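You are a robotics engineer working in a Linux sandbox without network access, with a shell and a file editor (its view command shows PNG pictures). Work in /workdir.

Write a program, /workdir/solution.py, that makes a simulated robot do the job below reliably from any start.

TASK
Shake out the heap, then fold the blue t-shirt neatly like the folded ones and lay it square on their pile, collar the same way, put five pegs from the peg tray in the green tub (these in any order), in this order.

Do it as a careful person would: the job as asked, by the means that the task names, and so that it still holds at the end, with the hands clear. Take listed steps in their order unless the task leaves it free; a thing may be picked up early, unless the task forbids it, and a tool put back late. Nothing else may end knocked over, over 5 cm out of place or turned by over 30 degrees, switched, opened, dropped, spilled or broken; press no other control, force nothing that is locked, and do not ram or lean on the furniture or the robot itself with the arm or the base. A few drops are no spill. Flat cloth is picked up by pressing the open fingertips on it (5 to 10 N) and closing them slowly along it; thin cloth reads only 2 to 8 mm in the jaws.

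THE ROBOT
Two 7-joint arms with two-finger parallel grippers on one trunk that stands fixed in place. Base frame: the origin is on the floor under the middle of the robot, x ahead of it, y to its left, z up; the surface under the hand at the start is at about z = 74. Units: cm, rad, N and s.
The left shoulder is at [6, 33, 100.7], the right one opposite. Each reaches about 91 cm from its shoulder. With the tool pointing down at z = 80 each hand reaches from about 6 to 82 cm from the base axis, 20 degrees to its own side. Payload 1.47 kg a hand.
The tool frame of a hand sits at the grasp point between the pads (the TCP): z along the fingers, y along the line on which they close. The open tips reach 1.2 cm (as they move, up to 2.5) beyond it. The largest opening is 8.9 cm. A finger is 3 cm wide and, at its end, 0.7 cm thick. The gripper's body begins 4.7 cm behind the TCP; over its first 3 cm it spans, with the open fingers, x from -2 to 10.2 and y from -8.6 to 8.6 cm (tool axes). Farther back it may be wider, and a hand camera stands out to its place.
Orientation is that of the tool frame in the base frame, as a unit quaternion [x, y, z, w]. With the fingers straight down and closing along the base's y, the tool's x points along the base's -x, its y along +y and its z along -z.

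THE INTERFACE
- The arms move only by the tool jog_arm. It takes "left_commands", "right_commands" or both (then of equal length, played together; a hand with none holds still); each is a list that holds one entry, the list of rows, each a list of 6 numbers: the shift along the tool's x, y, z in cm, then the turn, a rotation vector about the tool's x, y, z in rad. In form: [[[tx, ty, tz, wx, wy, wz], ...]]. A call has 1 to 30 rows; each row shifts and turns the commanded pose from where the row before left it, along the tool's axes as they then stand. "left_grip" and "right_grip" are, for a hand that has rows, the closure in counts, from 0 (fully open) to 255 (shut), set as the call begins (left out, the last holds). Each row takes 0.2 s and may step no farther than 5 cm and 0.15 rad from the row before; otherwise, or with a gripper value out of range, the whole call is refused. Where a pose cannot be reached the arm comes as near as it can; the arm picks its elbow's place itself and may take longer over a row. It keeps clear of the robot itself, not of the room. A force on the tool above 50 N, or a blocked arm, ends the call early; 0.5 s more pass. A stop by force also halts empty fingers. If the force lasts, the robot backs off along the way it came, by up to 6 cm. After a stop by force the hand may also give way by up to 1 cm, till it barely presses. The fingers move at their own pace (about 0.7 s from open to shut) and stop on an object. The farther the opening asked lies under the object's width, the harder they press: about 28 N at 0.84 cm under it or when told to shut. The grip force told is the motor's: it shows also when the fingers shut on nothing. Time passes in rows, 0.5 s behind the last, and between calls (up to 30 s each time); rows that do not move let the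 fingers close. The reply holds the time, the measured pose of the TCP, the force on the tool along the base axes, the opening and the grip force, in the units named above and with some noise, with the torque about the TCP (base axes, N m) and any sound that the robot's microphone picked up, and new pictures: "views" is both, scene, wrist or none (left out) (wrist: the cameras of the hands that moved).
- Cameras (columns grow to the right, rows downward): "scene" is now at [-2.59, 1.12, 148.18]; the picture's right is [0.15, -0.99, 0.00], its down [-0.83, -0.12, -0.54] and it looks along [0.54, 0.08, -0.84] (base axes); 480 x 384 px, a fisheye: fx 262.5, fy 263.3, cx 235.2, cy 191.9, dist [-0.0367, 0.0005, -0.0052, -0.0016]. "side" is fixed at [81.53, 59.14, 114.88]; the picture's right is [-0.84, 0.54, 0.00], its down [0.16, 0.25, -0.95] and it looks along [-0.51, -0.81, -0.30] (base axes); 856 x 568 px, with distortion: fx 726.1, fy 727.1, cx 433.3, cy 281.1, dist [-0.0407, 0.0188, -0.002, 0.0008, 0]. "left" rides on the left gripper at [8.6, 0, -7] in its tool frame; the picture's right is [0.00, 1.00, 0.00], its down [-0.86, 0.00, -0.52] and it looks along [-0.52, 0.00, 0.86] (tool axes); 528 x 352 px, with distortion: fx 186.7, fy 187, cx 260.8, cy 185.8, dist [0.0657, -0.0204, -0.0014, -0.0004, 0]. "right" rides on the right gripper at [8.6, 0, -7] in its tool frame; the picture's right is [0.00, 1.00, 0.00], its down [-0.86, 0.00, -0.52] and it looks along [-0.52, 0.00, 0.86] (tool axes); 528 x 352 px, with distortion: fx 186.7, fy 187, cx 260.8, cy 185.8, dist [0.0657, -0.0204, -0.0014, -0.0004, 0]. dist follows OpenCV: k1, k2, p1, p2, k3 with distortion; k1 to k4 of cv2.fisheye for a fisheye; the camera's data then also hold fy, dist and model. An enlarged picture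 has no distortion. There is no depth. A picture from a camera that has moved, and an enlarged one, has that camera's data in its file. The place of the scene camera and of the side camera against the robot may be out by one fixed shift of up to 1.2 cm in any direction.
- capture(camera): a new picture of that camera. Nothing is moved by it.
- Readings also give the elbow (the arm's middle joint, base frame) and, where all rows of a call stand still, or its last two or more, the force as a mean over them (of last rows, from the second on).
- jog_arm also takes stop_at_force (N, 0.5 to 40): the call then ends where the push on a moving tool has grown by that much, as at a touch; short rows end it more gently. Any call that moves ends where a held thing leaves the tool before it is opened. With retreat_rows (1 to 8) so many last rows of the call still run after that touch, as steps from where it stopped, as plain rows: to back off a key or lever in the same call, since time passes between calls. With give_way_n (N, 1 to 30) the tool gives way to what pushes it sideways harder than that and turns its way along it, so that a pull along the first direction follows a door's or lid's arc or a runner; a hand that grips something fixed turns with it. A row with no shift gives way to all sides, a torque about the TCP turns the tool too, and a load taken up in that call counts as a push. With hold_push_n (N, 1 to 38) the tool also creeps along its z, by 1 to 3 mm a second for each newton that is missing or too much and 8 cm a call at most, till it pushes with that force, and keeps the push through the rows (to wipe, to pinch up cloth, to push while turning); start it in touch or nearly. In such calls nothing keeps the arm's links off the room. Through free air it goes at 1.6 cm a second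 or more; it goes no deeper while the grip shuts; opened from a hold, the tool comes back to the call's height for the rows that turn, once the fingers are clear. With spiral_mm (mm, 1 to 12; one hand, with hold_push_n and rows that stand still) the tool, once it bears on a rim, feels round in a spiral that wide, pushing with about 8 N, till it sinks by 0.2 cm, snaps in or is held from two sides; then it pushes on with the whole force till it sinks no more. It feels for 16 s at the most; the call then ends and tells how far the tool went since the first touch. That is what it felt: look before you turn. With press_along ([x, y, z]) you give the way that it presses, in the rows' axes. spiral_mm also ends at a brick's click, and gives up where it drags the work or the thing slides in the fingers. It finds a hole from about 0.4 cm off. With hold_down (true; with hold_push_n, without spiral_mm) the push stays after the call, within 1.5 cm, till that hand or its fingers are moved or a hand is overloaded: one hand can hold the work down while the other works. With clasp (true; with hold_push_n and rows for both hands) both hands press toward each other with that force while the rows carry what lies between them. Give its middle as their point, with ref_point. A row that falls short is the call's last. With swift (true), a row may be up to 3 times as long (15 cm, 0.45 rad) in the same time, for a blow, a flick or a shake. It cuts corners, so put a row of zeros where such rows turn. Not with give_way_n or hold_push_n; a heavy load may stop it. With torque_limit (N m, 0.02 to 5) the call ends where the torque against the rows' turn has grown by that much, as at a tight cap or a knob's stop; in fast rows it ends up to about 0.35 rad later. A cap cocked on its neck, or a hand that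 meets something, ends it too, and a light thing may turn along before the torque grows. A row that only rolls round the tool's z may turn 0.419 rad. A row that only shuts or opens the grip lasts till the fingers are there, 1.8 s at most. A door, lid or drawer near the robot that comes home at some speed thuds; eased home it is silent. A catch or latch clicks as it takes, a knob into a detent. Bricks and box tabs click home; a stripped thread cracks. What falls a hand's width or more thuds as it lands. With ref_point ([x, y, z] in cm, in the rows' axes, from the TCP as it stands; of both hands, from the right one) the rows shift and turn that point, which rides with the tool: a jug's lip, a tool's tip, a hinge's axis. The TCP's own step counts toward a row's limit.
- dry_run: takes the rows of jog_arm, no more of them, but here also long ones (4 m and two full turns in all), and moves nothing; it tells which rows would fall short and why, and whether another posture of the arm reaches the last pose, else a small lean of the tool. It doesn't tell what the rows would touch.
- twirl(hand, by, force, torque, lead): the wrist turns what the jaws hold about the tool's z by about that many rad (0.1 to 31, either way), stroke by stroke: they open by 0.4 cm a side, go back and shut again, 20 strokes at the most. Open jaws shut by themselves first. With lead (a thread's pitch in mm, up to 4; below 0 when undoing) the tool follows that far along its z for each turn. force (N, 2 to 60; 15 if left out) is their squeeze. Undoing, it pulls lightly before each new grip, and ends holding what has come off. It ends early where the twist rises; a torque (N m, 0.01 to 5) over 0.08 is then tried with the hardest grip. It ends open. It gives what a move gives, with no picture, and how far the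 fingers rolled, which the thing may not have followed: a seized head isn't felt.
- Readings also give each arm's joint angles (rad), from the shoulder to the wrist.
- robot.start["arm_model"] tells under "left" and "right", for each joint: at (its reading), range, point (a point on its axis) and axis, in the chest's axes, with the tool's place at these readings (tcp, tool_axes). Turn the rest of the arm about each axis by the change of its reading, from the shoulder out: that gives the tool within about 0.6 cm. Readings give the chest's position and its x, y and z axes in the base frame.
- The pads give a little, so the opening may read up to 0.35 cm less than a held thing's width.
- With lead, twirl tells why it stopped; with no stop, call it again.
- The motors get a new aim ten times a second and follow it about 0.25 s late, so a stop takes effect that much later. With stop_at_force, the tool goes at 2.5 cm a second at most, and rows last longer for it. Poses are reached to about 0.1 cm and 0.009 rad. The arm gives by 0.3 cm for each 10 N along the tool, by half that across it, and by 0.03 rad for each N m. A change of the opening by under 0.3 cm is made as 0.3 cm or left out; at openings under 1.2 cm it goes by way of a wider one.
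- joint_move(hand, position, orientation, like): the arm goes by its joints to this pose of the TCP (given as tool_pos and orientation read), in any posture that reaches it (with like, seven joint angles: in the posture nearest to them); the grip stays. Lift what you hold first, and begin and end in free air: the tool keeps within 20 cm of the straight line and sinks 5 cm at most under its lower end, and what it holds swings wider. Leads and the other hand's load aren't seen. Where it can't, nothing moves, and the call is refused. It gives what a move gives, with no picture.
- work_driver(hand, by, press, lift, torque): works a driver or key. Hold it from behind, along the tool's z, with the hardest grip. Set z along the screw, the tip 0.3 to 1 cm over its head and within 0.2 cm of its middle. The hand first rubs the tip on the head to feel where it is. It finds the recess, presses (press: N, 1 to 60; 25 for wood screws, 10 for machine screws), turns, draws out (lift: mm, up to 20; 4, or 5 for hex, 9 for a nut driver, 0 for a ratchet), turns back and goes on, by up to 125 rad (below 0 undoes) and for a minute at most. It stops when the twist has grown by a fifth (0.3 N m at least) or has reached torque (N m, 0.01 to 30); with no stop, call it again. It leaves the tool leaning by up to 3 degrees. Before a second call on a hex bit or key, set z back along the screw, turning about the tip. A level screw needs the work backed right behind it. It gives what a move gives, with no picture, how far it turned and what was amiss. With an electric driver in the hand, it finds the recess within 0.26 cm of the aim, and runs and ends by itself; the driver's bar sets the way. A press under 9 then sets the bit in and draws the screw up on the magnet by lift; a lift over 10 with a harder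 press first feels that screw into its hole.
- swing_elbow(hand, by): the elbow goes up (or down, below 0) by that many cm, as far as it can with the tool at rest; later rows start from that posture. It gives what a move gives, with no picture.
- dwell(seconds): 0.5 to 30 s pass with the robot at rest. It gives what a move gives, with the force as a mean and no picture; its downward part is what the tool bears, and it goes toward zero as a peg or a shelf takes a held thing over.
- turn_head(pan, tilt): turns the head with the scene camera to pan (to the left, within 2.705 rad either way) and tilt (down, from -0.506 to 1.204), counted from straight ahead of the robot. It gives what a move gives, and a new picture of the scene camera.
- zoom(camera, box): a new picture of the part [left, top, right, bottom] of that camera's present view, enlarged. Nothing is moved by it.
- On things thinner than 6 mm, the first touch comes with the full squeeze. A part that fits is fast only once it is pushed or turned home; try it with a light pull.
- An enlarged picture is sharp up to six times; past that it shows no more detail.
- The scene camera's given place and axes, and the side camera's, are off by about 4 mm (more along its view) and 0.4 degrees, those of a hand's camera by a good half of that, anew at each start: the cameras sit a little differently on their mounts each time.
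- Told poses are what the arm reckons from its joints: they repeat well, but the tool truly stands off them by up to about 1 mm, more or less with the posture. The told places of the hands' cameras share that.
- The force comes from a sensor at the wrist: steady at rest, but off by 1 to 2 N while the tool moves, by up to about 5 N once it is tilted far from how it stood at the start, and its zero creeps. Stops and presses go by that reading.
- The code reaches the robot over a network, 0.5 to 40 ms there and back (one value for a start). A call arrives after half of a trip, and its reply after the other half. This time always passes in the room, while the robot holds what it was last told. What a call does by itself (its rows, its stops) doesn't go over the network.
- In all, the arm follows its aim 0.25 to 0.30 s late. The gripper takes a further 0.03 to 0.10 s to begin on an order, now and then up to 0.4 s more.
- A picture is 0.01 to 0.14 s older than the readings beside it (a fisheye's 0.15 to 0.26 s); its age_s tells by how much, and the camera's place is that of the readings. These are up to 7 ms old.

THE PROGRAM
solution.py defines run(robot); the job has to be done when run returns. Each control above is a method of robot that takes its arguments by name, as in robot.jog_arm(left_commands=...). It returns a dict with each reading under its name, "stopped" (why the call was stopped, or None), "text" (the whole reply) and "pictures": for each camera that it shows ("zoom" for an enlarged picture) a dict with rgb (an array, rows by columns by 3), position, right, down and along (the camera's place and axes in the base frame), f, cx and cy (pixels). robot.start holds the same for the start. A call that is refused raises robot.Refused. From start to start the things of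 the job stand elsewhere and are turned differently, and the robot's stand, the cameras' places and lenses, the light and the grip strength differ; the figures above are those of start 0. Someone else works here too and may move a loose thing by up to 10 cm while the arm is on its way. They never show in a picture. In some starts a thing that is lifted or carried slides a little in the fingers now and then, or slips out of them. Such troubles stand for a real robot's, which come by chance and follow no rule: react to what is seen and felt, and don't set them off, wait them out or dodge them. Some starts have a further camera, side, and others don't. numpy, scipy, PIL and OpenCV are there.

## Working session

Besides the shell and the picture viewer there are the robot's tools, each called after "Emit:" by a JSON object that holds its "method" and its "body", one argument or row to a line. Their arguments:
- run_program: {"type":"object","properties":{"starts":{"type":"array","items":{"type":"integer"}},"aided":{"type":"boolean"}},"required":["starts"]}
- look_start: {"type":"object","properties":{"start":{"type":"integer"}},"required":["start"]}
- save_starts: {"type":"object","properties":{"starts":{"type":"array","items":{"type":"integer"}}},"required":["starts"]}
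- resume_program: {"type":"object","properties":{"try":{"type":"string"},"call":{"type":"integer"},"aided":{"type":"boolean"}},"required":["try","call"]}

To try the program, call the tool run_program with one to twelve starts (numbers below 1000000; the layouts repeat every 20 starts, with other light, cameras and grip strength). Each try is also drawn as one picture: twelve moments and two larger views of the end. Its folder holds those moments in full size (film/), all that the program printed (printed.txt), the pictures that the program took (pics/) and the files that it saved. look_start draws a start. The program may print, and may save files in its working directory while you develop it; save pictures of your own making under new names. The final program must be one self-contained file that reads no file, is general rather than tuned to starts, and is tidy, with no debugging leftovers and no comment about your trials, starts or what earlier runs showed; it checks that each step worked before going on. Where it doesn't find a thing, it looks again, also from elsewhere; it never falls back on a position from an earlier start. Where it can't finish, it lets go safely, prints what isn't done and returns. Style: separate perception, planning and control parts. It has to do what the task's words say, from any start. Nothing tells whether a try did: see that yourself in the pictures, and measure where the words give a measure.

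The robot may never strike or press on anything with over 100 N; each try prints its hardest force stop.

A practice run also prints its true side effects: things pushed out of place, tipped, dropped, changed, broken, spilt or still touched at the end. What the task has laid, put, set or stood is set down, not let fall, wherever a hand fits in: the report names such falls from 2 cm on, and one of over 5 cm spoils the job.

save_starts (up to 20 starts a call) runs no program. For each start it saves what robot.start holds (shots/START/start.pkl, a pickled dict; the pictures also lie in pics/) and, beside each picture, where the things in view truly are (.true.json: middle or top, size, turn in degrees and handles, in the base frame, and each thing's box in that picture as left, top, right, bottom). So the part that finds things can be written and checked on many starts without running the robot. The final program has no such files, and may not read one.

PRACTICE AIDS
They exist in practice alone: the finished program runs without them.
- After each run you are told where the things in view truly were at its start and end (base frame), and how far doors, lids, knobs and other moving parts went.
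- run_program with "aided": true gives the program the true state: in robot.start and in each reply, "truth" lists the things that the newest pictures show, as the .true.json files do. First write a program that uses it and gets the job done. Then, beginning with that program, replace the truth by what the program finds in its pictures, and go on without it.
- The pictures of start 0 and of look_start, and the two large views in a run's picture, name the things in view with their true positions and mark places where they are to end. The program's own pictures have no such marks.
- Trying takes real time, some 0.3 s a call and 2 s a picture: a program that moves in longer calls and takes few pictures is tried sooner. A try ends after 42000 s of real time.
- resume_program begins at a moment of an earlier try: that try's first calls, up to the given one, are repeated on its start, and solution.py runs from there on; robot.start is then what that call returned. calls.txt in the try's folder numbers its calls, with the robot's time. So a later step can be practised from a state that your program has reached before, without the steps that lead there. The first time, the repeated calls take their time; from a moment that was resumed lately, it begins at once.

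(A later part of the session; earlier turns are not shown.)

```bash
cd /workdir; for k in 21 22 24 25 27 28 31 33 34 35 36 37; do echo "=== $k"; grep -E "next|not the hem|body|FACING|folded|right edge|packet <|VARIANT|STACK|beyond end|AMISS|TROUBLE|STOPPED|REFUSED|SHORT|MISS|Traceback|DEV" runs/035_start$k/log.txt | grep -v "'name'" | sed -E 's/ L \[.*//; s/ left \[.*//' | cut -c1-170; done
```

```text
=== 21
VARIANT 0 10.0
   next sleeve keeper left left
   next HEM keeper None None
   body <[33.3 18.1] -0.0 > width 46.75 shoulders [27.28, 26.83]
   FACING 0.0070 truth front False
   folded <[33. 18.] -0.0 > length 35.46 [35.96, 35.71, 35.46, 35.46, 35.33]
   folded <[36.   8.6] -2.9 > length 36.07 [36.07, 35.97, 36.2, nan, nan]
   right edge [11.22, -0.09]
   packet <[55.1  8.4] 5.5 [37.6 21.5]> collar [36.6  7. ] gap 1.07
   packet <[55.   8.4] 5.9 [37.5 21.4]> collar [36.6  7.2] gap 0.99
      beyond end,left,right [1.9 0.5 1.2]
      beyond end,left,right [0.6 0.6 0.5]
   STACK scoop 0.0335 [ 8.8 -0.5] beyond 1.91
=== 22
VARIANT 0 11.5
   next sleeve keeper left left
   next HEM keeper None None
   body <[33.8 17.9] -0.9 > width 47.33 shoulders [27.78, 28.43]
   FACING 0.0065 truth front False
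   folded <[33.5 17.8] -1.5 > length 35.96 [35.91, 36.1, 35.93, 36.0, 35.96]
   folded <[35.9  8.3] -4.4 > length 36.21 [36.16, 36.25, 36.2, nan, nan]
   right edge [10.56, -0.02]
   packet <[54.6 10.2] -1.2 [36.5 25.3]> collar [36.5  8.5] gap 1.5
   packet <[54.7 10.1] -1.5 [36.5 25.3]> collar [36.6  8.4] gap 1.47
      beyond end,left,right [ 1.1 -0.1  1.1]
      beyond end,left,right [ 0.5 -0.1  0.3]
   STACK scoop 0.0369 [ 9.6 -0.5] beyond 1.12
=== 24
VARIANT 1 12.5
   next HEM keeper left None
   body <[30.8 16.7] 1.4 > width 46.7 shoulders [28.55, 28.74]
   FACING 0.0070 truth front False
   folded <[30.6 16.6] 0.8 > length 35.9 [35.56, 35.96, 35.82, 35.91, 35.8]
   folded <[32.1  5.6] 1.2 > length 35.86 [35.55, 35.86, 35.87, nan, nan]
   right edge [9.33, 0.02]
   packet <[49.5  5.9] 4.2 [35.7 23.8]> collar [31.9  2.9] gap 0.97
   packet <[49.6  6. ] 4.2 [35.8 23.6]> collar [32.   2.9] gap 0.87
      beyond end,left,right [ 0.9 -0.5 -0.3]
      beyond end,left,right [ 1.  -0.5 -0.2]
   STACK scoop 0.0429 [ 8.1 -3. ] beyond 0.97
=== 25
VARIANT 1 11.0
   next sleeve keeper left left
   next HEM keeper None None
   body <[25.9  5.3] 1.7 > width 45.7 shoulders [28.75, 28.0]
   FACING 0.0067 truth front False
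   folded <[25.6  5.2] 1.2 > length 35.96 [35.88, 35.94, 36.21, 35.96, 35.54]
   folded <[25.9  4.5] 0.1 > length 36.34 [36.34, 36.33, 36.56, nan, nan]
   right edge [10.39, -0.01]
   packet <[44.9  7.6] 1.8 [36.7 26.3]> collar [26.7  4.8] gap 0.32
   packet <[44.9  7.7] 1.9 [36.6 26.3]> collar [26.7  4.8] gap 0.35
      beyond end,left,right [1.6 0.4 0.4]
      beyond end,left,right [ 0.5  0.7 -0. ]
   STACK scoop 0.0344 [ 9.2 -1. ] beyond 1.61
=== 27
VARIANT 0 10.0
   next neck keeper left None
   next neck keeper left None
   next neck keeper left None
   next sleeve keeper left left
TROUBLE DEV front end took too long
=== 28
VARIANT 0 10.0
   next neck keeper left None
   next sleeve keeper left None
   next lowest keeper None None
TROUBLE DEV front end took too long
=== 31
VARIANT 0 11.5
   next sleeve keeper left left
   next HEM keeper None None
   body <[31.6  1.7] -0.1 > width 46.75 shoulders [27.19, 27.62]
   FACING 0.0072 truth front False
   folded <[31.3  1.7] -0.0 > length 36.06 [36.06, 36.06, 36.06, 35.89, 35.71]
   folded <[33.4 -4.5] -4.0 > length 36.52 [36.61, 36.52, 36.54, nan, nan]
   right edge [10.52, -0.03]
   packet <[52.1 -3.5] -0.4 [36.7 25.2]> collar [33.8 -4.5] gap 0.93
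   packet <[52.1 -3.5] -0.3 [36.7 25.2]> collar [33.8 -4.5] gap 0.95
   REFUSED
   REFUSED
      beyond end,left,right [1.  0.5 1.1]
      beyond end,left,right [0.9 0.7 0.4]
   STACK scoop 0.0297 [10.3 -1. ] beyond 1.09
=== 33
VARIANT 0 11.5
   next sleeve keeper left left
   next HEM keeper None None
   body <[33.1 15.4] -2.4 > width 47.86 shoulders [23.44, 29.61]
   body <[33.6 15.6] -2.4 > width 47.8 shoulders [24.04, 28.3]
   FACING 0.0078 truth front False
   body <[33.4 13.1] -2.8 > width 48.27 shoulders [24.56, 27.57]
   FACING 0.0070 truth front False
   folded <[33.3 13.2] -3.7 > length 36.24 [36.34, 36.14, 36.34, 36.15, 36.18]
   folded <[35.6  4.1] -6.8 > length 36.79 [36.92, 36.72, 36.8, nan, nan]
   right edge [10.38, -0.02]
   packet <[54.6  4.9] -4.4 [36.9 26.5]> collar [36.1  4.2] gap 0.56
   packet <[54.6  5. ] -4.5 [37.  26.5]> collar [36.1  4.2] gap 0.57
      beyond end,left,right [0.9 1.  0.5]
      beyond end,left,right [-0.3  1.2 -0.2]
   STACK scoop 0.0417 [ 9.9 -1. ] beyond 1.19
=== 34
VARIANT 1 12.5
   next HEM keeper left None
   body <[29.5 21.5] -0.2 > width 47.72 shoulders [25.91, 26.78]
   FACING 0.0078 truth front False
   folded <[29.1 21.2] -0.0 > length 36.74 [36.49, 36.74, 36.87, 36.63, 36.5]
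   folded <[29.   7.6] -2.7 > length 36.76 [36.47, 36.76, 36.63, 23.61, nan]
   right edge [12.16, -0.05]
   packet <[47.7  8.9] 3.1 [36.8 26.7]> collar [29.3  7. ] gap 1.04
   packet <[47.7  8.9] 3.1 [36.8 26.7]> collar [29.4  7. ] gap 1.01
      beyond end,left,right [ 0.1 -0.1  1.5]
      beyond end,left,right [1.7 0.5 0.8]
   STACK scoop 0.0220 [8.9 1. ] beyond 1.73
=== 35
VARIANT 1 12.5
   next sleeve keeper left left
   next HEM keeper None None
   body <[28.1 20.3] -1.3 > width 47.0 shoulders [26.68, 28.56]
   FACING 0.0093 truth front False
   folded <[28.1 20.3] -1.8 > length 36.03 [35.79, 36.03, 36.4, 36.02, 36.05]
   folded <[31.1  8.6] -4.3 > length 36.96 [37.0, 36.99, 36.96, nan, nan]
   right edge [9.53, -0.02]
   packet <[49.6  8.9] -0.2 [37.3 23.8]> collar [31.   6.8] gap 0.97
   packet <[49.6  8.8] -0.6 [37.2 23.8]> collar [31.1  6.9] gap 1.0
      beyond end,left,right [ 1.   0.6 -0.2]
      beyond end,left,right [ 1.8  0.8 -0.4]
   STACK scoop 0.0382 [10.2 -1. ] beyond 1.84
=== 36
VARIANT 1 11.0
   next sleeve keeper left left
   next HEM keeper None None
   body <[27.7 11. ] -0.6 > width 46.75 shoulders [26.81, 28.05]
   FACING 0.0076 truth front False
   folded <[27.4 10.9] 0.0 > length 35.67 [35.83, 35.67, 35.58, 35.83, 35.58]
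   folded <[29.7  1.7] -0.0 > length 36.05 [36.22, 36.05, 36.05, nan, nan]
   right edge [10.66, -0.0]
   packet <[47.8  4.2] 2.0 [36.5 25.1]> collar [29.7  1.5] gap 1.09
   packet <[47.8  4.2] 2.2 [36.5 25.1]> collar [29.7  1.5] gap 1.08
      beyond end,left,right [1.4 0.5 0.2]
      beyond end,left,right [0.8 0.5 0.2]
   STACK scoop 0.0358 [ 9.8 -0.5] beyond 1.42
=== 37
VARIANT 1 11.0
   next neck keeper left None
   next HEM keeper left None
   not the hem, half 20.64
   next lowest keeper None None
TROUBLE DEV front end took too long
```

```bash
cd /workdir; cat dev/src/a_head.py dev/src/d_plan.py
```

```text
"""Shakes out a t-shirt, folds it, lays it on the pile and puts five pegs in the tub.

Lengths are in cm and angles in rad. On a shirt, u runs from the collar to the hem and v to the left of that.
"""
from contextlib import suppress
from itertools import permutations

import cv2
import numpy as np
from scipy.ndimage import gaussian_filter1d
from scipy.optimize import least_squares
from scipy.spatial import cKDTree
from scipy.spatial.transform import Rotation
from scipy.stats import theilslopes
import time, json, builtins, sys  #DEV
np.set_printoptions(precision=1, suppress=True, linewidth=170)  #DEV
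_LOG = open('log.txt', 'w'); _T0 = time.time()  #DEV
def _r(x): return round(float(x), 2) if isinstance(x, (float, np.floating)) else {k: _r(v) for k, v in x.items()} if isinstance(x, dict) else [_r(v) for v in x] if isinstance(x, (list, tuple)) else x  #DEV
def log(*a): builtins.print(*[_r(x) for x in a], file=_LOG, flush=True)  #DEV

TABLE = 74.0
QUARTER = np.pi / 2
SIDE = {"left": 1, "right": -1}
OTHER = {"left": "right", "right": "left"}


class Trouble(Exception):
    """A step that could not be done."""


# ---------------------------------------------------------------- geometry

def vec(*values):
    return np.array(values, float)


def norm(v):
    return float(np.linalg.norm(v))


def unit(v):
    return v / max(norm(v), 1e-9)


def heading(angle):
    return vec(np.cos(angle), np.sin(angle))


def bearing(v):
    return float(np.arctan2(v[1], v[0]))


def leftward(v):
    return vec(-v[1], v[0])


def wrap(angle, period=2 * np.pi):
    return (angle + period / 2) % period - period / 2


def turn(rotvec):
    return Rotation.from_rotvec(rotvec).as_matrix()


def rotvec(matrix):
    return Rotation.from_matrix(matrix).as_rotvec()


def distances(points, point):
    return np.linalg.norm(points - point, axis=-1)


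def at_height(points, z):
    return np.concatenate([points, np.full(np.shape(points)[:-1] + (1,), z)], -1)


def resample(points, step):
    """Points at equal distances along a closed polyline."""
    points = np.vstack([points, points[:1]])
    run_length = np.r_[0, np.cumsum(np.linalg.norm(np.diff(points, axis=0), axis=1))]
    at = np.arange(0, run_length[-1], step)
    return np.column_stack([np.interp(at, run_length, column) for column in points.T])


def normals(outline, span):
    """The outward normals of an anticlockwise outline."""
    along = np.roll(outline, -span, 0) - np.roll(outline, span, 0)
    return along[:, ::-1] * [1, -1] / (np.linalg.norm(along, axis=1, keepdims=True) + 1e-9)


def bends(outline, span):
    """By how much an anticlockwise outline turns to the left at each point."""
    edge = outline @ [1, 1j]
    return np.angle((np.roll(edge, -span) - edge) * np.conj(edge - np.roll(edge, span)))


class Frame:
    """Axes u and v on the table."""

    def __init__(self, origin, yaw):
        self.origin, self.yaw = vec(*origin), float(yaw)
        self.u, self.v = heading(yaw), leftward(heading(yaw))

    def at(self, u, v):
        return self.origin + np.multiply.outer(u, self.u) + np.multiply.outer(v, self.v)

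    def local(self, points):
        return (points - self.origin) @ np.column_stack([self.u, self.v])
    def __repr__(self): return f"<{self.origin} {np.degrees(self.yaw):.1f} {getattr(self, 'size', '')}>"  #DEV


class Box(Frame):
    """A rectangle around its origin."""

    def __init__(self, origin, yaw, size):
        super().__init__(origin, yaw)
        self.size = vec(*size)

    @classmethod
    def around(cls, points):
        yaw = wrap(np.radians(cv2.minAreaRect(points.astype(np.float32))[2]), np.pi / 2)
        return cls.aligned(points, yaw)

    @classmethod
    def aligned(cls, points, yaw):
        frame = Frame((0, 0), yaw)
        local = frame.local(points)
        return cls(frame.at(*(local.min(0) + local.max(0)) / 2), yaw, np.ptp(local, axis=0))

    def lengthwise(self):
        """The same rectangle with u along its longer side."""
        return self if self.size[0] >= self.size[1] else Box(self.origin, self.yaw + QUARTER, self.size[::-1])

    def corners(self):
        return self.at(*(np.array([(1, 1), (-1, 1), (-1, -1), (1, -1)]) * self.size / 2).T)

    def gap(self, points):
        """How far the points lie outside; below 0 inside."""
        beyond = np.abs(self.local(points)) - self.size / 2
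        return np.linalg.norm(np.maximum(beyond, 0), axis=-1) + np.minimum(beyond.max(-1), 0)


# ---------------------------------------------------------------- planning

TIP = 2.5          # how far the nearly shut fingertips reach beyond the TCP
STRETCH = 61.5     # the longest distance from shoulder to wrist that is used
REACH = 84.0       # how far from its shoulder a hand can pinch on the table
SHELF = (57, 124)  # the hand's axis stays in front of this x or under this z
DROP = 65.5        # how far the neck hangs below a pinch at the hem
HANG = TABLE + DROP + 4
DOWN = np.diag([1.0, -1.0, -1.0])
SHOULDER = {hand: vec(6, 33 * side, 100.7) for hand, side in SIDE.items()}


def aim(xy, z, yaw=0.0, lean=0.0, tilt=0.0):
    """A goal for a hand: its fingertips' place, the bearing of its camera, its least lean and its sideways tilt."""
    return vec(xy[0], xy[1], z, yaw, lean, tilt)


PARK = {"left": aim((42, 48), 102), "right": aim((42, -32), 102)}


def lean_needed(hand, tip):
    """The least lean away from the shoulder with which the fingertips reach a point, clear of the shelves."""
    offset = tip - SHOULDER[hand]
    lean = np.linspace(-0.4, 2.2, 261)
    out = norm(offset[:2]) - (24.7 + TIP) * np.sin(lean) - 7.6 * np.cos(lean)
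    up = offset[2] + (24.7 + TIP) * np.cos(lean) - 7.6 * np.sin(lean)
    back = np.linspace(0, 30, 31)[:, None]
    x = tip[0] - back * np.sin(lean) * unit(offset[:2])[0]
    z = tip[2] + back * np.cos(lean)
    spare, headroom = STRETCH - np.hypot(out, up), np.maximum(SHELF[0] - x, SHELF[1] - z).min(0)
    return lean[np.argmax(100 * np.minimum(spare, 0) + np.minimum(headroom, 0))]


def tool_pose(hand, goal):
    """The TCP's position and axes for an aim."""
    tip, (yaw, lean, tilt) = goal[:3], goal[3:]
    outward = unit((tip - SHOULDER[hand])[:2])
    upright = turn([0, 0, yaw]) @ turn([tilt, 0, 0]) @ DOWN
    lean = max(lean, lean_needed(hand, tip) - min(np.arcsin(upright[:2, 2] @ outward), 0))
    axes = turn(lean * vec(outward[1], -outward[0], 0)) @ upright
    return tip - TIP * axes[:, 2], axes


def solve_arm(hand, model, chest, goal):
    """Joint angles for an aim, near the posture with the elbow up and the wrist unwound."""
    position, axes = tool_pose(hand, goal)
    towards = bearing(goal[:2] - SHOULDER[hand][:2])
    angles = vec(0, -0.2, 0, 1.8, 0, 1.5, SIDE[hand] * (goal[3] - towards))
    for _ in range(60):
        spin, shift, joints = np.eye(3), np.array(chest, float), []
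        for point, axis, change in zip(np.array(model["point"]), np.array(model["axis"]), angles - model["at"]):
            joints.append((spin @ point + shift, spin @ axis))
            own = turn(unit(axis) * change)
            shift, spin = shift + spin @ (point - own @ point), spin @ own
        tcp = spin @ model["tcp"] + shift
        error = np.r_[(position - tcp) / 30, rotvec(axes @ (spin @ np.transpose(model["tool_axes"])).T)]
        jacobian = np.array([np.r_[np.cross(axis, tcp - point) / 30, axis] for point, axis in joints]).T
        step = jacobian.T @ np.linalg.solve(jacobian @ jacobian.T + 0.003 * np.eye(6), error)
        angles = np.clip(angles + step * min(1, 0.3 / (np.abs(step).max() + 1e-9)), *np.transpose(model["range"]))
    return angles


def closure(opening):
    return int(np.interp(opening, [0, 4.0, 4.75, 5.4, 8.87], [245, 140, 120, 100, 0])) if opening else 255


def abreast(frame, u, half, z, angle=0.0):
    """Aims for both hands, to either side of a frame's axis and turned inward by an angle."""
    return {hand: aim(frame.at(u, side * half), z, frame.yaw - side * angle) for hand, side in SIDE.items()}


def along_edge(frame, places, v, z, lag=0.0, hanging=True):
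    """Aims for both hands on an edge that runs along a frame's u. The right wrist may lag behind in a turn to the right.

    Each place is a u and how much deeper in the cloth than the other one it lies.
    """
    return {hand: aim(frame.at(u, v - deeper * (not hanging)), z - deeper * hanging, frame.yaw + lag * (hand == "right"))
            for hand, (u, deeper) in places.items()}


class Pinch:
    """Open fingertips set astride an edge of the cloth: level, with the outer one a little lower."""

    def __init__(self, hand, point, outward, yaw=None, opening=4.7, lean=0.0, z=TABLE + 0.2):
        self.hand, self.point, self.outward, self.opening = hand, point, outward, opening
        self.radius = norm(point - SHOULDER[hand][:2])
        towards = bearing(point - SHOULDER[hand][:2])
        wanted = towards if yaw is None else yaw
        twist = wanted + wrap(bearing(outward) - QUARTER - wanted, np.pi) - towards
        self.lean = max(lean, lean_needed(hand, vec(*point, z)))
        free = max(np.arcsin(0.08 / max(self.lean, 0.08)), 0.15)
        half_turns = np.round(twist / np.pi) if self.lean < 0.3 else 0
        twist = np.clip(half_turns * np.pi + np.clip(wrap(twist, np.pi), -free, free), -2.85, 2.85)
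        self.aim = aim(point, z, towards + twist, lean)
        for _ in range(3):
            closing = tool_pose(hand, self.aim)[1][:, 1]
            self.aim[5] += np.arcsin(closing[2]) + 0.07 * np.clip(2 * closing[:2] @ outward, -1, 1)

    def possible(self, room):
        fingers = Box(self.point, self.aim[3], (3, self.opening + 1.4))
        return self.radius <= REACH and room.clearance(resample(fingers.corners(), 1)).min() > 0.8


def pinch_near(hand, cloth, room, spot, outward, inset, within=5.0, **options):
    """A pinch at a spot of the cloth's edge or else at the nearest one where the fingers have room, or None."""
    gaps = distances(cloth.points, spot)
    order = np.argsort(gaps)[:np.sum(gaps < within)]
    for point, normal in [(spot, outward)] + list(zip(cloth.points[order], cloth.outward[order])):
        pinch = Pinch(hand, point - inset * normal, normal, **options)
        if pinch.possible(room):
            return pinch
    return None


def pinch_tip(cloth, room, merits):
    """A pinch at a pointed part of the cloth. The merits tell by hand how welcome each point of the outline is."""
    hands = list(merits)
    merit = np.array([merits[hand] + 6 * cloth.bend + 17 * cloth.broad_bend for hand in hands])
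    for which, i in zip(*np.unravel_index(np.argsort(-merit, axis=None)[:np.isfinite(merit).sum()], merit.shape)):
        outward = cloth.pointing(cloth.points[i])
        pinch = Pinch(hands[which], cloth.points[i] - 1.8 * outward, outward, opening=5.4)
        if pinch.possible(room):
            return pinch
    raise Trouble("no part of the shirt can be reached")


def pinch_sideways(cloth, room):
    """A pinch at the tip that stands out farthest to a side, where a heap's height does not distort its outline."""
    out = 2.5 * np.abs(cloth.points[:, 1] - cloth.middle[1])
    return pinch_tip(cloth, room, {"right": out + 2, "left": out})


def pinch_farthest(hand, cloth, room, place):
    """A pinch at the tip that lies farthest from a place."""
    return pinch_tip(cloth, room, {hand: 2 * distances(cloth.points, place)})


def pinch_lowest(cloth, room, held):
    """A pinch at the tip that hung lowest, by the hand on its side."""
    x, y = (cloth.points - held).T
    return pinch_tip(cloth, room, {hand: np.where((side * y >= 0) & (x < -9), -x, -np.inf) for hand, side in SIDE.items()})


def pinch_below(hand, cloth, room, held):
    """A pinch at the tip that hung on the side of a hand."""
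    x, y = (cloth.points - held).T
    return pinch_tip(cloth, room, {hand: np.where(x < -9, 0.5 * SIDE[hand] * y - x - 7 * cloth.broad_bend, -np.inf)})


def pinch_hem(corners, cloth, room, slant):
    """Pinches at both corners of a hem that points to the robot or to its right, or None.

    The fingers close along the hem, or with a slant of 1 toward the corners.
    """
    across = unit(corners["left"] - corners["right"])
    outward = leftward(across)
    if not slant:
        pinches = []
        for hand, side in SIDE.items():
            frame = Frame(corners[hand], bearing(outward))
            hem, edge = cloth.reach(frame, 0, 1, side * 2.5, 1.0), cloth.reach(frame, 1, -side, -2, 1.0)
            spot = frame.at(np.clip(np.nan_to_num(hem), -1, 1.5) - 1.4, -side * np.clip(np.nan_to_num(edge), -1, 1.5))
            pinches.append(pinch_near(hand, cloth, room, spot, side * across, 1.0, 3.5, yaw=bearing(-outward), opening=4.4))
        return pinches if all(pinches) else None
    pinches = [pinch_near(hand, cloth, room, corners[hand], unit(outward + side * across), 1.3, 3.5,
                          yaw=bearing(-outward) - side * 1.5 * QUARTER) for hand, side in SIDE.items()]
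    return pinches if all(pinches) else None


def pinch_shoulder(hand, side, frame, cloth, room, **options):
    """A pinch as far out on the top edge of a sleeve as the fingers have room."""
    u, v = frame.local(cloth.points).T
    fit = (u > 8) & (u < 22) & (side * v > 15) & (cloth.outward @ frame.u < 0.1)
    for i in np.argsort(np.where(fit, 0.25 * u - side * v, np.inf))[:fit.sum()]:
        pinch = Pinch(hand, cloth.points[i] - 0.7 * cloth.outward[i], cloth.outward[i], **options)
        if pinch.possible(room):
            return pinch
    raise Trouble("a sleeve can't be reached")


def pinch_side(hand, side, frame, cloth, room, places, **options):
    """A pinch on a side edge, at the first of these u at which the fingers have room."""
    for u in places:
        v = side * (cloth.reach(frame, 1, side, u) - 0.9)
        if side * v > 8:
            pinch = Pinch(hand, frame.at(u, v), side * frame.v, **options)
            if pinch.possible(room):
                return pinch
    raise Trouble("an edge of the shirt can't be reached")


def plan_middle(room):
    """A frame at the table's edge, midway between the linen tray and the things to the right."""
    return Frame((room.edge, np.clip(np.mean(room.free_strip()), -5, 20)), 0)


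def plan_lane(room):
    """Where to lay the shirt out: its collar near, and with room for the fingers to its right."""
    u, v = np.transpose([(9, 26), (13, 29), (18, 29), (23, 28), (28, 27), (36, 27)])

    def cost(lane):
        right = min(box.gap(lane.at(u, -v)).min() for box in (room.peg_tray, room.tub))
        body, sleeve = (room.tray.gap(lane.at(u, reach)).min() for reach in (24.5, v))
        return np.maximum([4 - right, 1.5 - body, 2 - sleeve], 0) ** 2 @ [1, 1, 0.05] + 0.1 * abs(lane.origin[1] - 6)

    return min((Frame((max(room.edge + 4.5, 29), y), 0) for y in np.arange(-8, 24, 0.5)), key=cost)


def plan_slide(room, frame):
    """By how much the shirt has to go to the right, to be in reach and clear of the linen tray."""
    right, left = room.free_strip()
    return frame.at(15, 0)[1] - max(min(5, left - 37), right + 14)


def has_room(room, body):
    """Whether a shirt that lies there leaves the fingers room to fold it."""
    places = body.at(*np.transpose([(0, 0), (12, -27), (18, -28), (24, -27), (33, -24), (10, 23.5), (35, 23.5)]))
    return bool(np.all(room.clearance(places) > [0.7, 0.8, 0.8, 0.8, 3.2, 0, 0]))


def plan_tray_strokes(room, limit):
    """How the linen tray goes to the left of a y, where both hands reach it, and turns a quarter to the left.

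    Each stroke is a grip on a long rim (its u and its side) and the frames that the tray passes. The tray trails
    behind the grip, which can't bear much twist, and its corners keep off the wall.
    """
    home, turned = room.tray, QUARTER + room.tray.yaw - room.pile.yaw
    x, y = home.origin
    slanted, across = Frame((65.5, y - 8.7), 1.0), Frame((54.5, limit + 21.5), turned)
    return [((-14, -1), [home, Frame((min(x - 1.5, 45), y - 5.3), 0), slanted]),
            ((0, 1), [slanted, Frame((57.5, 0.6 * slanted.origin[1] + 0.4 * across.origin[1]), 1.3), across]),
            ((0, -1), [across, Frame((max(room.edge + 18, 44.5), across.origin[1]), turned)])]


def between(frames, count=5):
    """Frames at small steps along a way, without the first."""
    ends = [vec(*frame.origin, frame.yaw) for frame in frames]
    return [Frame(step[:2], step[2]) for one, other in zip(ends, ends[1:]) for step in np.linspace(one, other, count + 1)[1:]]


def on_rim(frame, width, grip, z):
    """The left hand's aim at a long rim of the linen tray, tilted away from the pile."""
    u, side = grip
    return {"left": aim(frame.at(u, side * (width / 2 - 0.05 + 0.18 * (z - TABLE - 0.55))), z, frame.yaw, 0, -0.18 * side)}


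class Flap:
    """A part of the shirt that both hands turn over a line, while the rest of the shirt keeps its outline.

    The line and that outline are given in the shirt's frame. The line has its u toward the flap.
    """

    def __init__(self, shirt, line, span, short, rest=None):
        self.shirt, self.rest, self.line, self.span = shirt, rest, line, span
        self.places, self.attitudes, self.further = {}, {}, dict.fromkeys(SIDE, -short)

    @property
    def crease(self):
        return Frame(self.shirt.at(*self.line.origin), self.shirt.yaw + self.line.yaw)

    def hold(self, hand, point, yaw, lean=0.0, turns=True):
        """Notes where and how a hand has the flap while that lies out flat."""
        self.places[hand], self.attitudes[hand] = self.crease.local(point), (yaw, lean, turns)

    def slacken(self, by, hands=SIDE):
        """Brings these hands nearer to the middle between both, along the crease."""
        middle = np.mean(list(self.places.values()), 0)[1]
        for hand in hands:
            self.places[hand][1] -= np.sign(self.places[hand][1] - middle) * by / len(hands)

    def aims(self, swing, height):
        """The hands at a swing from 1 (the flap out flat) to -1 (over), and at a share of the flap's width up.

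        Each turns with its piece of cloth. A leaning hand, which passes under the other arm, keeps low and turns early.
        """
        aims = {}
        for hand, (radius, v) in self.places.items():
            yaw, lean, turns = self.attitudes[hand]
            point = self.crease.at(radius * swing + min(swing, 0) * self.further[hand], v)
            turned, rise = (max(2 * swing - 1, -1), min(radius, 16)) if lean else (swing, radius)
            twist = wrap(yaw - self.crease.yaw - QUARTER, np.pi) * turns
            if abs(twist) > 1.1:
                twist = SIDE[hand] * (twist * SIDE[hand] % np.pi)
            yaw += (twist if turned > 0 else np.clip(twist, -0.95, 0.95)) * turned - twist
            lean *= np.clip((norm(point - SHOULDER[hand][:2]) - 36) / 22, 0, 1)
            aims[hand] = aim(point, TABLE + 0.9 + height * rise + 1.3 * (swing < 0), yaw, lean)
        return aims

    def overshoot(self, cloth):
        """How far the cloth still reaches beyond the crease on each hand's side, or None if that can't be seen."""
        along = np.arange(*self.span, 2.0)
        beyond = np.array([cloth.reach(self.crease, 0, 1, v) for v in along])
        seen = beyond > -8
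        log('   beyond', beyond)  #DEV
        if seen.sum() < 3:
            return None
        ends = {hand: np.clip(place[1], *self.span) for hand, place in self.places.items()}
        return {hand: np.average(beyond[seen], weights=np.exp(-(2.4 * (along[seen] - end) / np.ptp(along)) ** 2))
                for hand, end in ends.items()}
```

```bash
cd /workdir; sed -n 1,345p dev/src/f_job.py
```

```text
# --------------------------------------------------------------------- job

PEGS = 5
SLOTS = (-2.6, 2.6, 0, -1.3, 1.3)  # where the pegs go, across the tub
FRONT_CONTRAST = 0.02
ALLOWANCE = vec(1.0, 1.3)  # the creases are set this much farther apart than the pile is long and wide
TAB = 3.9               # how much of the pinched edge falls outward as the shirt is let go on the pile
OVERHANG = 2.2          # how far the shirt may reach beyond the pile
COLLAR_OFFSET = 3.6     # how far its neckline may lie off the middle
LAST_ATTEMPT = 1200     # the latest time at which the shirt is begun anew, in s

VARIANTS = [(0, 10.0), (1, 11.0), (0, 11.5), (1, 12.5)]  #DEV

class Job:
    """The steps of the task."""

    def __init__(self, robot):
        self.arms = Arms(robot)
        self.room, self.stacked = None, False
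        self.strokes = []  # those by which the linen tray has left its place
        self.slant, self.near = 1, 11.0
        self.slant, self.near = VARIANTS[int(abs(robot.start['right_tool_pos'][0]) * 100) % 4]; log('VARIANT', self.slant, self.near)  #DEV

    @property
    def middle(self):
        return plan_middle(self.room)

    # looking

    def search(self, hand, find, name):
        """Looks for a thing with the head, then with a hand's camera from several places."""
        side = SIDE[hand]
        thing = find(self.arms.zoom(Box((48, side * 42), 0, (52, 70)).corners()))
        for spot in ((48, side * 36), (66, side * 33), (48, 5), (68, side * 5)):
            if not thing:
                self.arms.take_posture({hand: aim(spot, 106)})
                thing = find(self.arms.capture(hand))
        if not thing:
            raise Trouble(name + " can't be found")
        return thing

    def home_in(self, hand, find, name, guess, z, ahead=0.0, tolerance=2.5):
        """Brings a hand over a thing and finds it with that hand's camera, until it is where it was expected."""
        for _ in range(6):
            goal = {hand: aim(guess.at(ahead, 0), z, guess.yaw)}
            if hand in self.arms.holding or norm(self.arms.tip(hand)[:2] - guess.origin) < 12:
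                self.arms.lift(goal)
                self.arms.move(goal)
            else:
                self.arms.take_posture(goal)
            picture = self.arms.capture(hand)
            thing = find(picture, window(guess.origin, norm(guess.size) / 2 + 11))
            if thing and norm(thing.origin - guess.origin) < tolerance and abs(wrap(thing.yaw - guess.yaw, np.pi)) < 0.3:
                return thing, picture
            guess = thing or self.search(hand, lambda picture: find(picture, WHOLE_TABLE), name)
        raise Trouble(name + " can't be made out")

    def see_pile(self, guess, top, right=-np.inf):
        """The pile and its tray, as far as they lie to the left of a y."""
        self.arms.still(["left"], jaws=8)
        find = lambda picture, box: find_pile(picture, top - 0.3, (*box[:2], max(box[2], right), box[3]))
        pile, picture = self.home_in("left", find, "the pile", guess, top + 27, ahead=6)
        return pile, find_linen_tray(picture, pile)

    def see(self, z=TABLE + 0.6, wide=False):
        """The loose shirt as it lies now."""
        half = 62 if wide else 39
        picture = self.arms.zoom([self.middle.at(-6, half), self.middle.at(-6, -half), self.middle.at(72, 0)])
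        return Cloth(picture, self.room, self.arms.links(), z)

    def survey(self):
        """Finds the things on the table with the hands' cameras and sets the head's camera right by them."""
        arms = self.arms
        arms.park()
        arms.look()
        pile = self.search("left", lambda picture: find_pile(picture, TABLE + 3), "the pile")
        arms.take_posture({"left": aim(pile.origin, TABLE + 22)})
        arms.move({"left": aim(pile.origin, TABLE + 13)}, jaws={"left": 0})
        arms.move({"left": aim(pile.origin, TABLE + 1)}, stop_at_force=3)
        top = arms.tip("left")[2]
        arms.move({"left": aim(pile.origin, TABLE + 16)})
        pile, tray = self.see_pile(pile, top)
        seen = find_pile(arms.zoom(Box(pile.origin, 0, (52, 48)).corners()), top - 0.3, window(pile.origin, 28))
        shift = outline_shift(arms.view, seen.outline, pile.outline) if seen else np.zeros(2)
        anchors = [(vec(*pile.at(8, 4) + shift, top), vec(*pile.at(8, 4), top))] if seen else []

        row = Box.around(np.vstack([peg.corners() for peg in self.search("right", find_pegs, "the pegs")]))
        arms.take_posture({"right": aim(row.origin + [1, 3], TABLE + 22)})
        picture = arms.capture("right")
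        pegs = find_pegs(picture, window(row.origin, 24), 0.1) or self.search("right", find_pegs, "the pegs")
        peg_tray = find_peg_tray(picture, pegs)
        tub = self.search("right", find_tub, "the tub")
        tub = self.home_in("right", find_tub, "the tub", tub, TABLE + 20, tolerance=4)[0]
        arms.park(["right"])
        seen = find_pegs(arms.zoom(Box(peg_tray.origin, 0, (30, 34)).corners()), window(peg_tray.origin, 18), 0.1)
        if len(seen) == len(pegs):
            anchors.append([vec(*np.mean([peg.origin for peg in some], 0), PEG_LEVEL) for some in (seen, pegs)])
        if anchors:
            arms.mount_error = find_mount_error(arms.view, *np.array(anchors).transpose(1, 0, 2))
        arms.park()
        edge = find_table_edge(arms.zoom(Box((25, 8), 0, (30, 44)).corners()), 8)
        self.room = Room(edge, pile, top, tray, peg_tray, tub, len(pegs))
        log('survey edge', edge, 'top', top, 'pile', pile, 'tray', tray, 'pegs', peg_tray, 'tub', tub, 'middle', self.middle, 'lane', plan_lane(self.room))  #DEV
        log('   anchors', [a - b for a, b in anchors], arms.mount_error[:3], np.degrees(arms.mount_error[3:]))  #DEV

    # shaking out

    def trail(self, hand):
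        """Shakes the shirt from one hand and draws it out on the table, so that what hung lowest lies nearest."""
        arms, side = self.arms, SIDE[hand]
        start = Frame((self.room.edge, min(self.middle.origin[1], 5) if hand == "left" else self.middle.origin[1]), 0)
        at = lambda frame, u, v, z: {hand: aim(frame.at(u, side * v), TABLE + z)}
        arms.move({hand: arms.shifted(hand, z=10)}, at(self.middle, 22, 4, 50), at(self.middle, 19, 4, 78))
        arms.shake(vec(0, 0, 11), 3)
        arms.note('hang')  #DEV
        arms.move(at(start, 9, 1, 77), at(self.middle, 28, 7, 50), at(self.middle, 48, 11, 33),
                  at(self.middle, 55, 13, 20), step=4)

    def pinch_anywhere(self):
        """A pinch at a tip of the shirt or, if it has been put there, on top of the pile."""
        room = self.room
        try:
            return pinch_sideways(self.see(wide=True), room)
        except Trouble:
            if not self.strokes:
                raise
        return Pinch("left", room.pile.at(-8, 0), room.pile.v, opening=6.5, z=room.top + 2)

    def take_ends(self):
        """Picks the heap up by a tip, and with the other hand by the end farthest from that. Gives that other hand."""
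        arms, first = self.arms, self.pinch_anywhere()
        arms.pinch([first])
        self.trail(first.hand)
        arms.note('trailed')  #DEV
        second = pinch_farthest(OTHER[first.hand], self.see(), self.room, arms.tip(first.hand)[:2])
        arms.pinch([second])
        return second.hand

    def shake_open(self, offset=(0, 0)):
        """Holds the shirt up taut, shakes it and lays it down away from the robot, without letting go."""
        arms, frame = self.arms, Frame(self.middle.origin + offset, 0)
        half = np.clip(arms.span() / 2 - 2, 12, 21)
        arms.move({hand: arms.shifted(hand, z=6) for hand in SIDE}, abreast(frame, 22, half, TABLE + 40),
                  abreast(frame, 19, half, HANG))
        arms.tighten(2.4, 4)
        half = arms.span() / 2 - 0.9
        arms.move(abreast(frame, 19, half, HANG))
        arms.shake(vec(9, 0, 6), 2)
        arms.note('two-hand hang')  #DEV
        arms.move(abreast(frame, 8, half, HANG), abreast(frame, 8, half, HANG - 10), abreast(frame, 34, half, TABLE + 33),
                  abreast(frame, 51, min(half, 24), TABLE + 13), abreast(frame, 54, min(half, 21), TABLE + 5), step=4)
        arms.note('laid')  #DEV

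    def take_hem(self, keeper=None):
        """Shakes the shirt open and regrasps it, round by round, until the hands have the corners of its hem.

        The keeper is the hand that has one of them. Once the other has a sleeve, the keeper takes the second sleeve,
        and held by both sleeves the shirt shows its whole hem.
        """
        arms, offset = self.arms, np.zeros(2)
        for _ in range(7):
            if time.time() - _T0 > 5800: raise Trouble('DEV front end took too long')  #DEV
            self.shake_open(offset)
            cloth, held = self.see(), (arms.tip("left") + arms.tip("right"))[:2] / 2
            corners = find_hem(cloth, held)
            pinches = corners and pinch_hem(corners, cloth, self.room, self.slant)
            log('   next', 'HEM' if pinches else 'hem out of reach' if corners else 'lowest' if not keeper else 'sleeve' if hung_by_sleeve(cloth, held, OTHER[keeper]) else 'neck', 'keeper', keeper, hem_side(cloth, held))  #DEV
            if pinches:
                arms.release(SIDE)
                return arms.pinch(pinches)
            if corners and not offset.any():
                offset = np.clip(self.middle.at(19, 0) - np.mean(list(corners.values()), 0), [-4, -8], [4, 8])
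                continue
            keeper, offset = keeper and (hem_side(cloth, held) or keeper), np.zeros(2)
            if not keeper:
                pinch = pinch_lowest(cloth, self.room, held)
                keeper = pinch.hand
            elif hung_by_sleeve(cloth, held, OTHER[keeper]):
                pinch, keeper = pinch_below(keeper, cloth, self.room, held), None
            else:
                pinch = pinch_below(OTHER[keeper], cloth, self.room, held)
            arms.release([pinch.hand])
            arms.pinch([pinch])
        raise Trouble("the shirt's hem did not come out")

    def hang_by_hem(self, lane):
        """Lifts the shirt by its hem, pulls that straight and shakes it. Gives half the distance between the hands."""
        arms, foot, inward = self.arms, Frame((self.room.edge, lane.origin[1]), 0), self.slant * QUARTER
        now = wrap(bearing(arms.tip("left") - arms.tip("right")) - QUARTER)
        half, centre = np.clip(arms.span() / 2 - 1, 17, 20.5), (arms.tip("left") + arms.tip("right"))[:2] / 2
        arms.move({hand: arms.shifted(hand, z=7) for hand in SIDE},
                  abreast(Frame((centre + foot.at(22, 0)) / 2, now / 2), 0, half, TABLE + 26, inward),
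                  abreast(foot, 22, half, TABLE + 45, inward), abreast(foot, 20, half, HANG, inward))
        arms.tighten(3.6, 1.6, widest=50)
        half = arms.span() / 2 - 0.25
        arms.move(abreast(foot, 20, half, HANG, inward))
        arms.shake(vec(9, 0, 7), 2)
        arms.note('hem hang')  #DEV
        return half

    def lay_out(self, lane, half):
        """Lays the upper part of the shirt, held by its hem, along the lane."""
        end, inward = min(53, 85 - lane.origin[0]), self.slant * QUARTER
        self.arms.move(abreast(lane, 1, half, HANG, inward), abreast(lane, 2, half, HANG - 6, inward),
                       abreast(lane, end, half, TABLE + 14, self.slant * 1.05), step=3.5)
        self.arms.note('hem lay')  #DEV

    def front_is_up(self, body):
        picture = self.arms.zoom(Box(body.at(6, 0), 0, (26, 30)).corners())
        contrast = find_scoop(picture, body, TABLE + 0.8, 2)[0]
        t = self.arms.truth(); front = t and t['own_corners'][0][1] < t['own_corners'][1][1]; log('   FACING', f'{contrast:.4f}', 'truth front', front)  #DEV
        return contrast > FRONT_CONTRAST

    def change_hands(self, lane, half):
        """Turns the hanging shirt round: lays its hem down sideways and takes each corner with the other hand."""
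        arms, foot, k = self.arms, Frame((self.room.edge, lane.origin[1]), 0), self.slant
        end = Frame((self.room.edge + 5.5 + half, max(self.room.free_strip()[0] + 8, -7)), -QUARTER)
        arms.move(abreast(foot, 43, half, TABLE + 31, k * QUARTER), abreast(foot, 24, half, HANG - 6, k * QUARTER))
        arms.move(abreast(Frame(end.at(-20, -3), -0.3), 0, half, TABLE + 52, k * QUARTER),
                  abreast(Frame(end.at(-26, -1), -0.9), 0, half, TABLE + 37, k * QUARTER),
                  abreast(end, -28, half, TABLE + 25, k * QUARTER), abreast(end, -8, half, TABLE + 8, k * 1.0),
                  abreast(end, -3, half, TABLE + 3, k * 0.8), abreast(end, 0, half, TABLE + 2.4, k * 0.8), step=3.5)
        arms.note('sideways')  #DEV
        arms.release(SIDE, dict.fromkeys(SIDE, 2 * end.u))
        arms.park()
        cloth, self.slant = self.see(), 1
        corners = {hand: cloth.tip(end.u - side * end.v, end.at(1.5, -side * (half + 0.5)), 6) for hand, side in SIDE.items()}
        pinches = all(corner is not None for corner in corners.values()) and pinch_hem(corners, cloth, self.room, 1)
        if not pinches:
            raise Trouble("the hem's corners can't be reached")
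        arms.pinch(pinches)

    def spread(self):
        """Shakes the heap out and lays the shirt on its front, still held by its hem. Gives its frame."""
        wanted = lane = plan_lane(self.room)
        self.take_hem(self.take_ends())
        failures, corrected = 0, False
        for _ in range(8):
            if time.time() - _T0 > 7200: raise Trouble('DEV front end took too long')  #DEV
            half = self.hang_by_hem(lane)
            if failures >= 2:
                log('   not the hem, half', half)  #DEV
                self.take_hem()
                failures = 0
                continue
            if half < 19:
                log('   not the hem: narrow', half)  #DEV
                self.change_hands(lane, max(half, 17))
                failures += 1
                continue
            self.lay_out(lane, half)
            body = find_body(self.see(), lane)
            if body is None:
                failures += 1
                lane = Frame(wanted.at(2 * (failures % 2), 0), 0)
            elif self.front_is_up(body):
                self.change_hands(lane, half)
            elif has_room(self.room, body) or corrected and body.origin[0] > self.room.edge - 0.5:
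                return body
            else:
                miss = (wanted.origin - body.origin) * [1, 0.8]
                lane, corrected = Frame(lane.origin + np.clip(miss, [0, -5], [4, 5]), 0), True
                log('   no room, lane', lane)  #DEV
        raise Trouble("the shirt did not come to lie flat")

    # folding

    def follow(self, flap, within=2.0):
        """Looks where the shirt has slid to while the hands have a flap. Gives its outline, unless the arms hide it."""
        with suppress(Trouble):
            cloth = self.see(TABLE + 1)
            if flap.rest is not None:
                flap.shirt = track(cloth, flap.shirt, flap.rest, within)
            return cloth

    def turn_over(self, flap, corrections):
        """Carries a raised flap over, draws it on until the crease is in its place, and lets it go."""
        arms = self.arms
        arms.move(flap.aims(0, 0.85), flap.aims(-0.55, 0.5), flap.aims(-1, 0.12), step=2.4)
        for _ in range(corrections):
            cloth = self.follow(flap)
            beyond = cloth and flap.overshoot(cloth)
            log('   overshoot', beyond, 'further', flap.further, 'tension', arms.tension())  #DEV
            if not beyond or max(beyond.values()) < 0.45 and min(beyond.values()) > -1:
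                break
            again = bool(min(beyond.values()) < -1)
            for hand, error in beyond.items():
                flap.further[hand] += np.clip(1.7 * error, -8, 8) - 2 * again if again else np.clip(1.7 * error, -0.5, 8)
            if max(flap.further.values()) > 7:
                raise Trouble("a crease does not come to its place")
            flap.slacken(np.clip(0.2 * (arms.tension() - 3), 0, 1))
            arms.move(*[flap.aims(-0.3, 0.6), flap.aims(0.15, 0.85), flap.aims(-0.55, 0.5)] * again,
                      flap.aims(-1, 0.12), step=2)
        arms.move(flap.aims(-1, 0), step=1.5)
        arms.release(SIDE, dict.fromkeys(SIDE, -2.2 * flap.crease.u), 2.2)
        arms.park()

    def fold_across(self, body, length):
        """Folds the hem, which the hands hold, back to the shoulders."""
        arms, flap = self.arms, Flap(body, Frame((length, 0), 0), (-19, 19), 8)
        for hand, side in SIDE.items():
            flap.hold(hand, body.at(DROP, body.local(arms.tip(hand)[:2])[1]), body.yaw - side * self.slant * 1.05, turns=self.slant)
        flap.slacken(1.1)
        arms.move(flap.aims(0.4, 0.65), step=2.5)
        self.turn_over(flap, corrections=5)
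        arms.note('crossed')  #DEV
        return flap.shirt

    def see_folded(self, guess, across):
        """The shirt that is folded to its length: its outline, its frame and that length."""
        cloth = self.see(TABLE + 1)
        frame = find_folded(cloth, guess, across)
        length = np.nanmedian([cloth.reach(frame, 0, 1, v) for v in np.linspace(*across, 7)])
        log('   folded', frame, 'length', length, [cloth.reach(frame, 0, 1, v) for v in (20, 12, 0, -12, -20)], 'left', [cloth.reach(frame, 1, 1, u) for u in range(4, 36, 5)], 'right', [cloth.reach(frame, 1, -1, u) for u in range(4, 36, 5)])  #DEV
        if not abs(length - self.room.pile.size[0] - 1.3) < 3:
            raise Trouble("the shirt is not folded to its length")
        return cloth, frame, length

    def pinch_flap(self, cloth, frame, length, hand, offset):
        """Pinches the side that lies toward a hand: that hand at its far corner, the other one at its sleeve."""
        side, outline = SIDE[hand], frame.local(cloth.points)
        end = np.nanmin([cloth.reach(frame, 0, 1, side * 19), length + 2])
        corner = pinch_side(hand, side, frame, cloth, self.room, np.arange(end - 2.4, end - 9, -0.5),
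                            yaw=frame.yaw, opening=4.4, z=TABLE + 0.3)
        sleeve = pinch_shoulder(OTHER[hand], side, frame, cloth, self.room, opening=4.4, lean=0.5)
        self.arms.pinch([sleeve, corner])
        flap = Flap(frame, Frame((0, side * offset), side * QUARTER), sorted((-side * 7, -side * (length - 2))), 2,
                    rest=outline[side * outline[:, 1] < 3])
        flap.hold(hand, corner.point - 1.8 * corner.outward, *corner.aim[3:5])
        flap.hold(sleeve.hand, sleeve.point, *sleeve.aim[3:5])
        return flap

    def draw_sleeve_out(self, flap):
        """Draws the right sleeve outward until the shirt begins to follow."""
        arms, before = self.arms, flap.crease
        outward = unit(before.u + 0.25 * flap.shirt.u)
        arms.move({"left": arms.shifted("left", z=3.5), "right": arms.shifted("right", z=0.6)})
        level = flap.shirt.local(arms.tip("left")[:2])[0]
        start = flap.shirt.at(level, 0)
        for _ in range(4):
            goal = arms.shifted("left", 2 * outward)
            if (goal[:2] - start) @ before.u > 33 or norm(goal[:2] - SHOULDER["left"][:2]) > REACH + 2:
                break
            arms.move({"left": goal}, step=1)
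            self.follow(flap)
```

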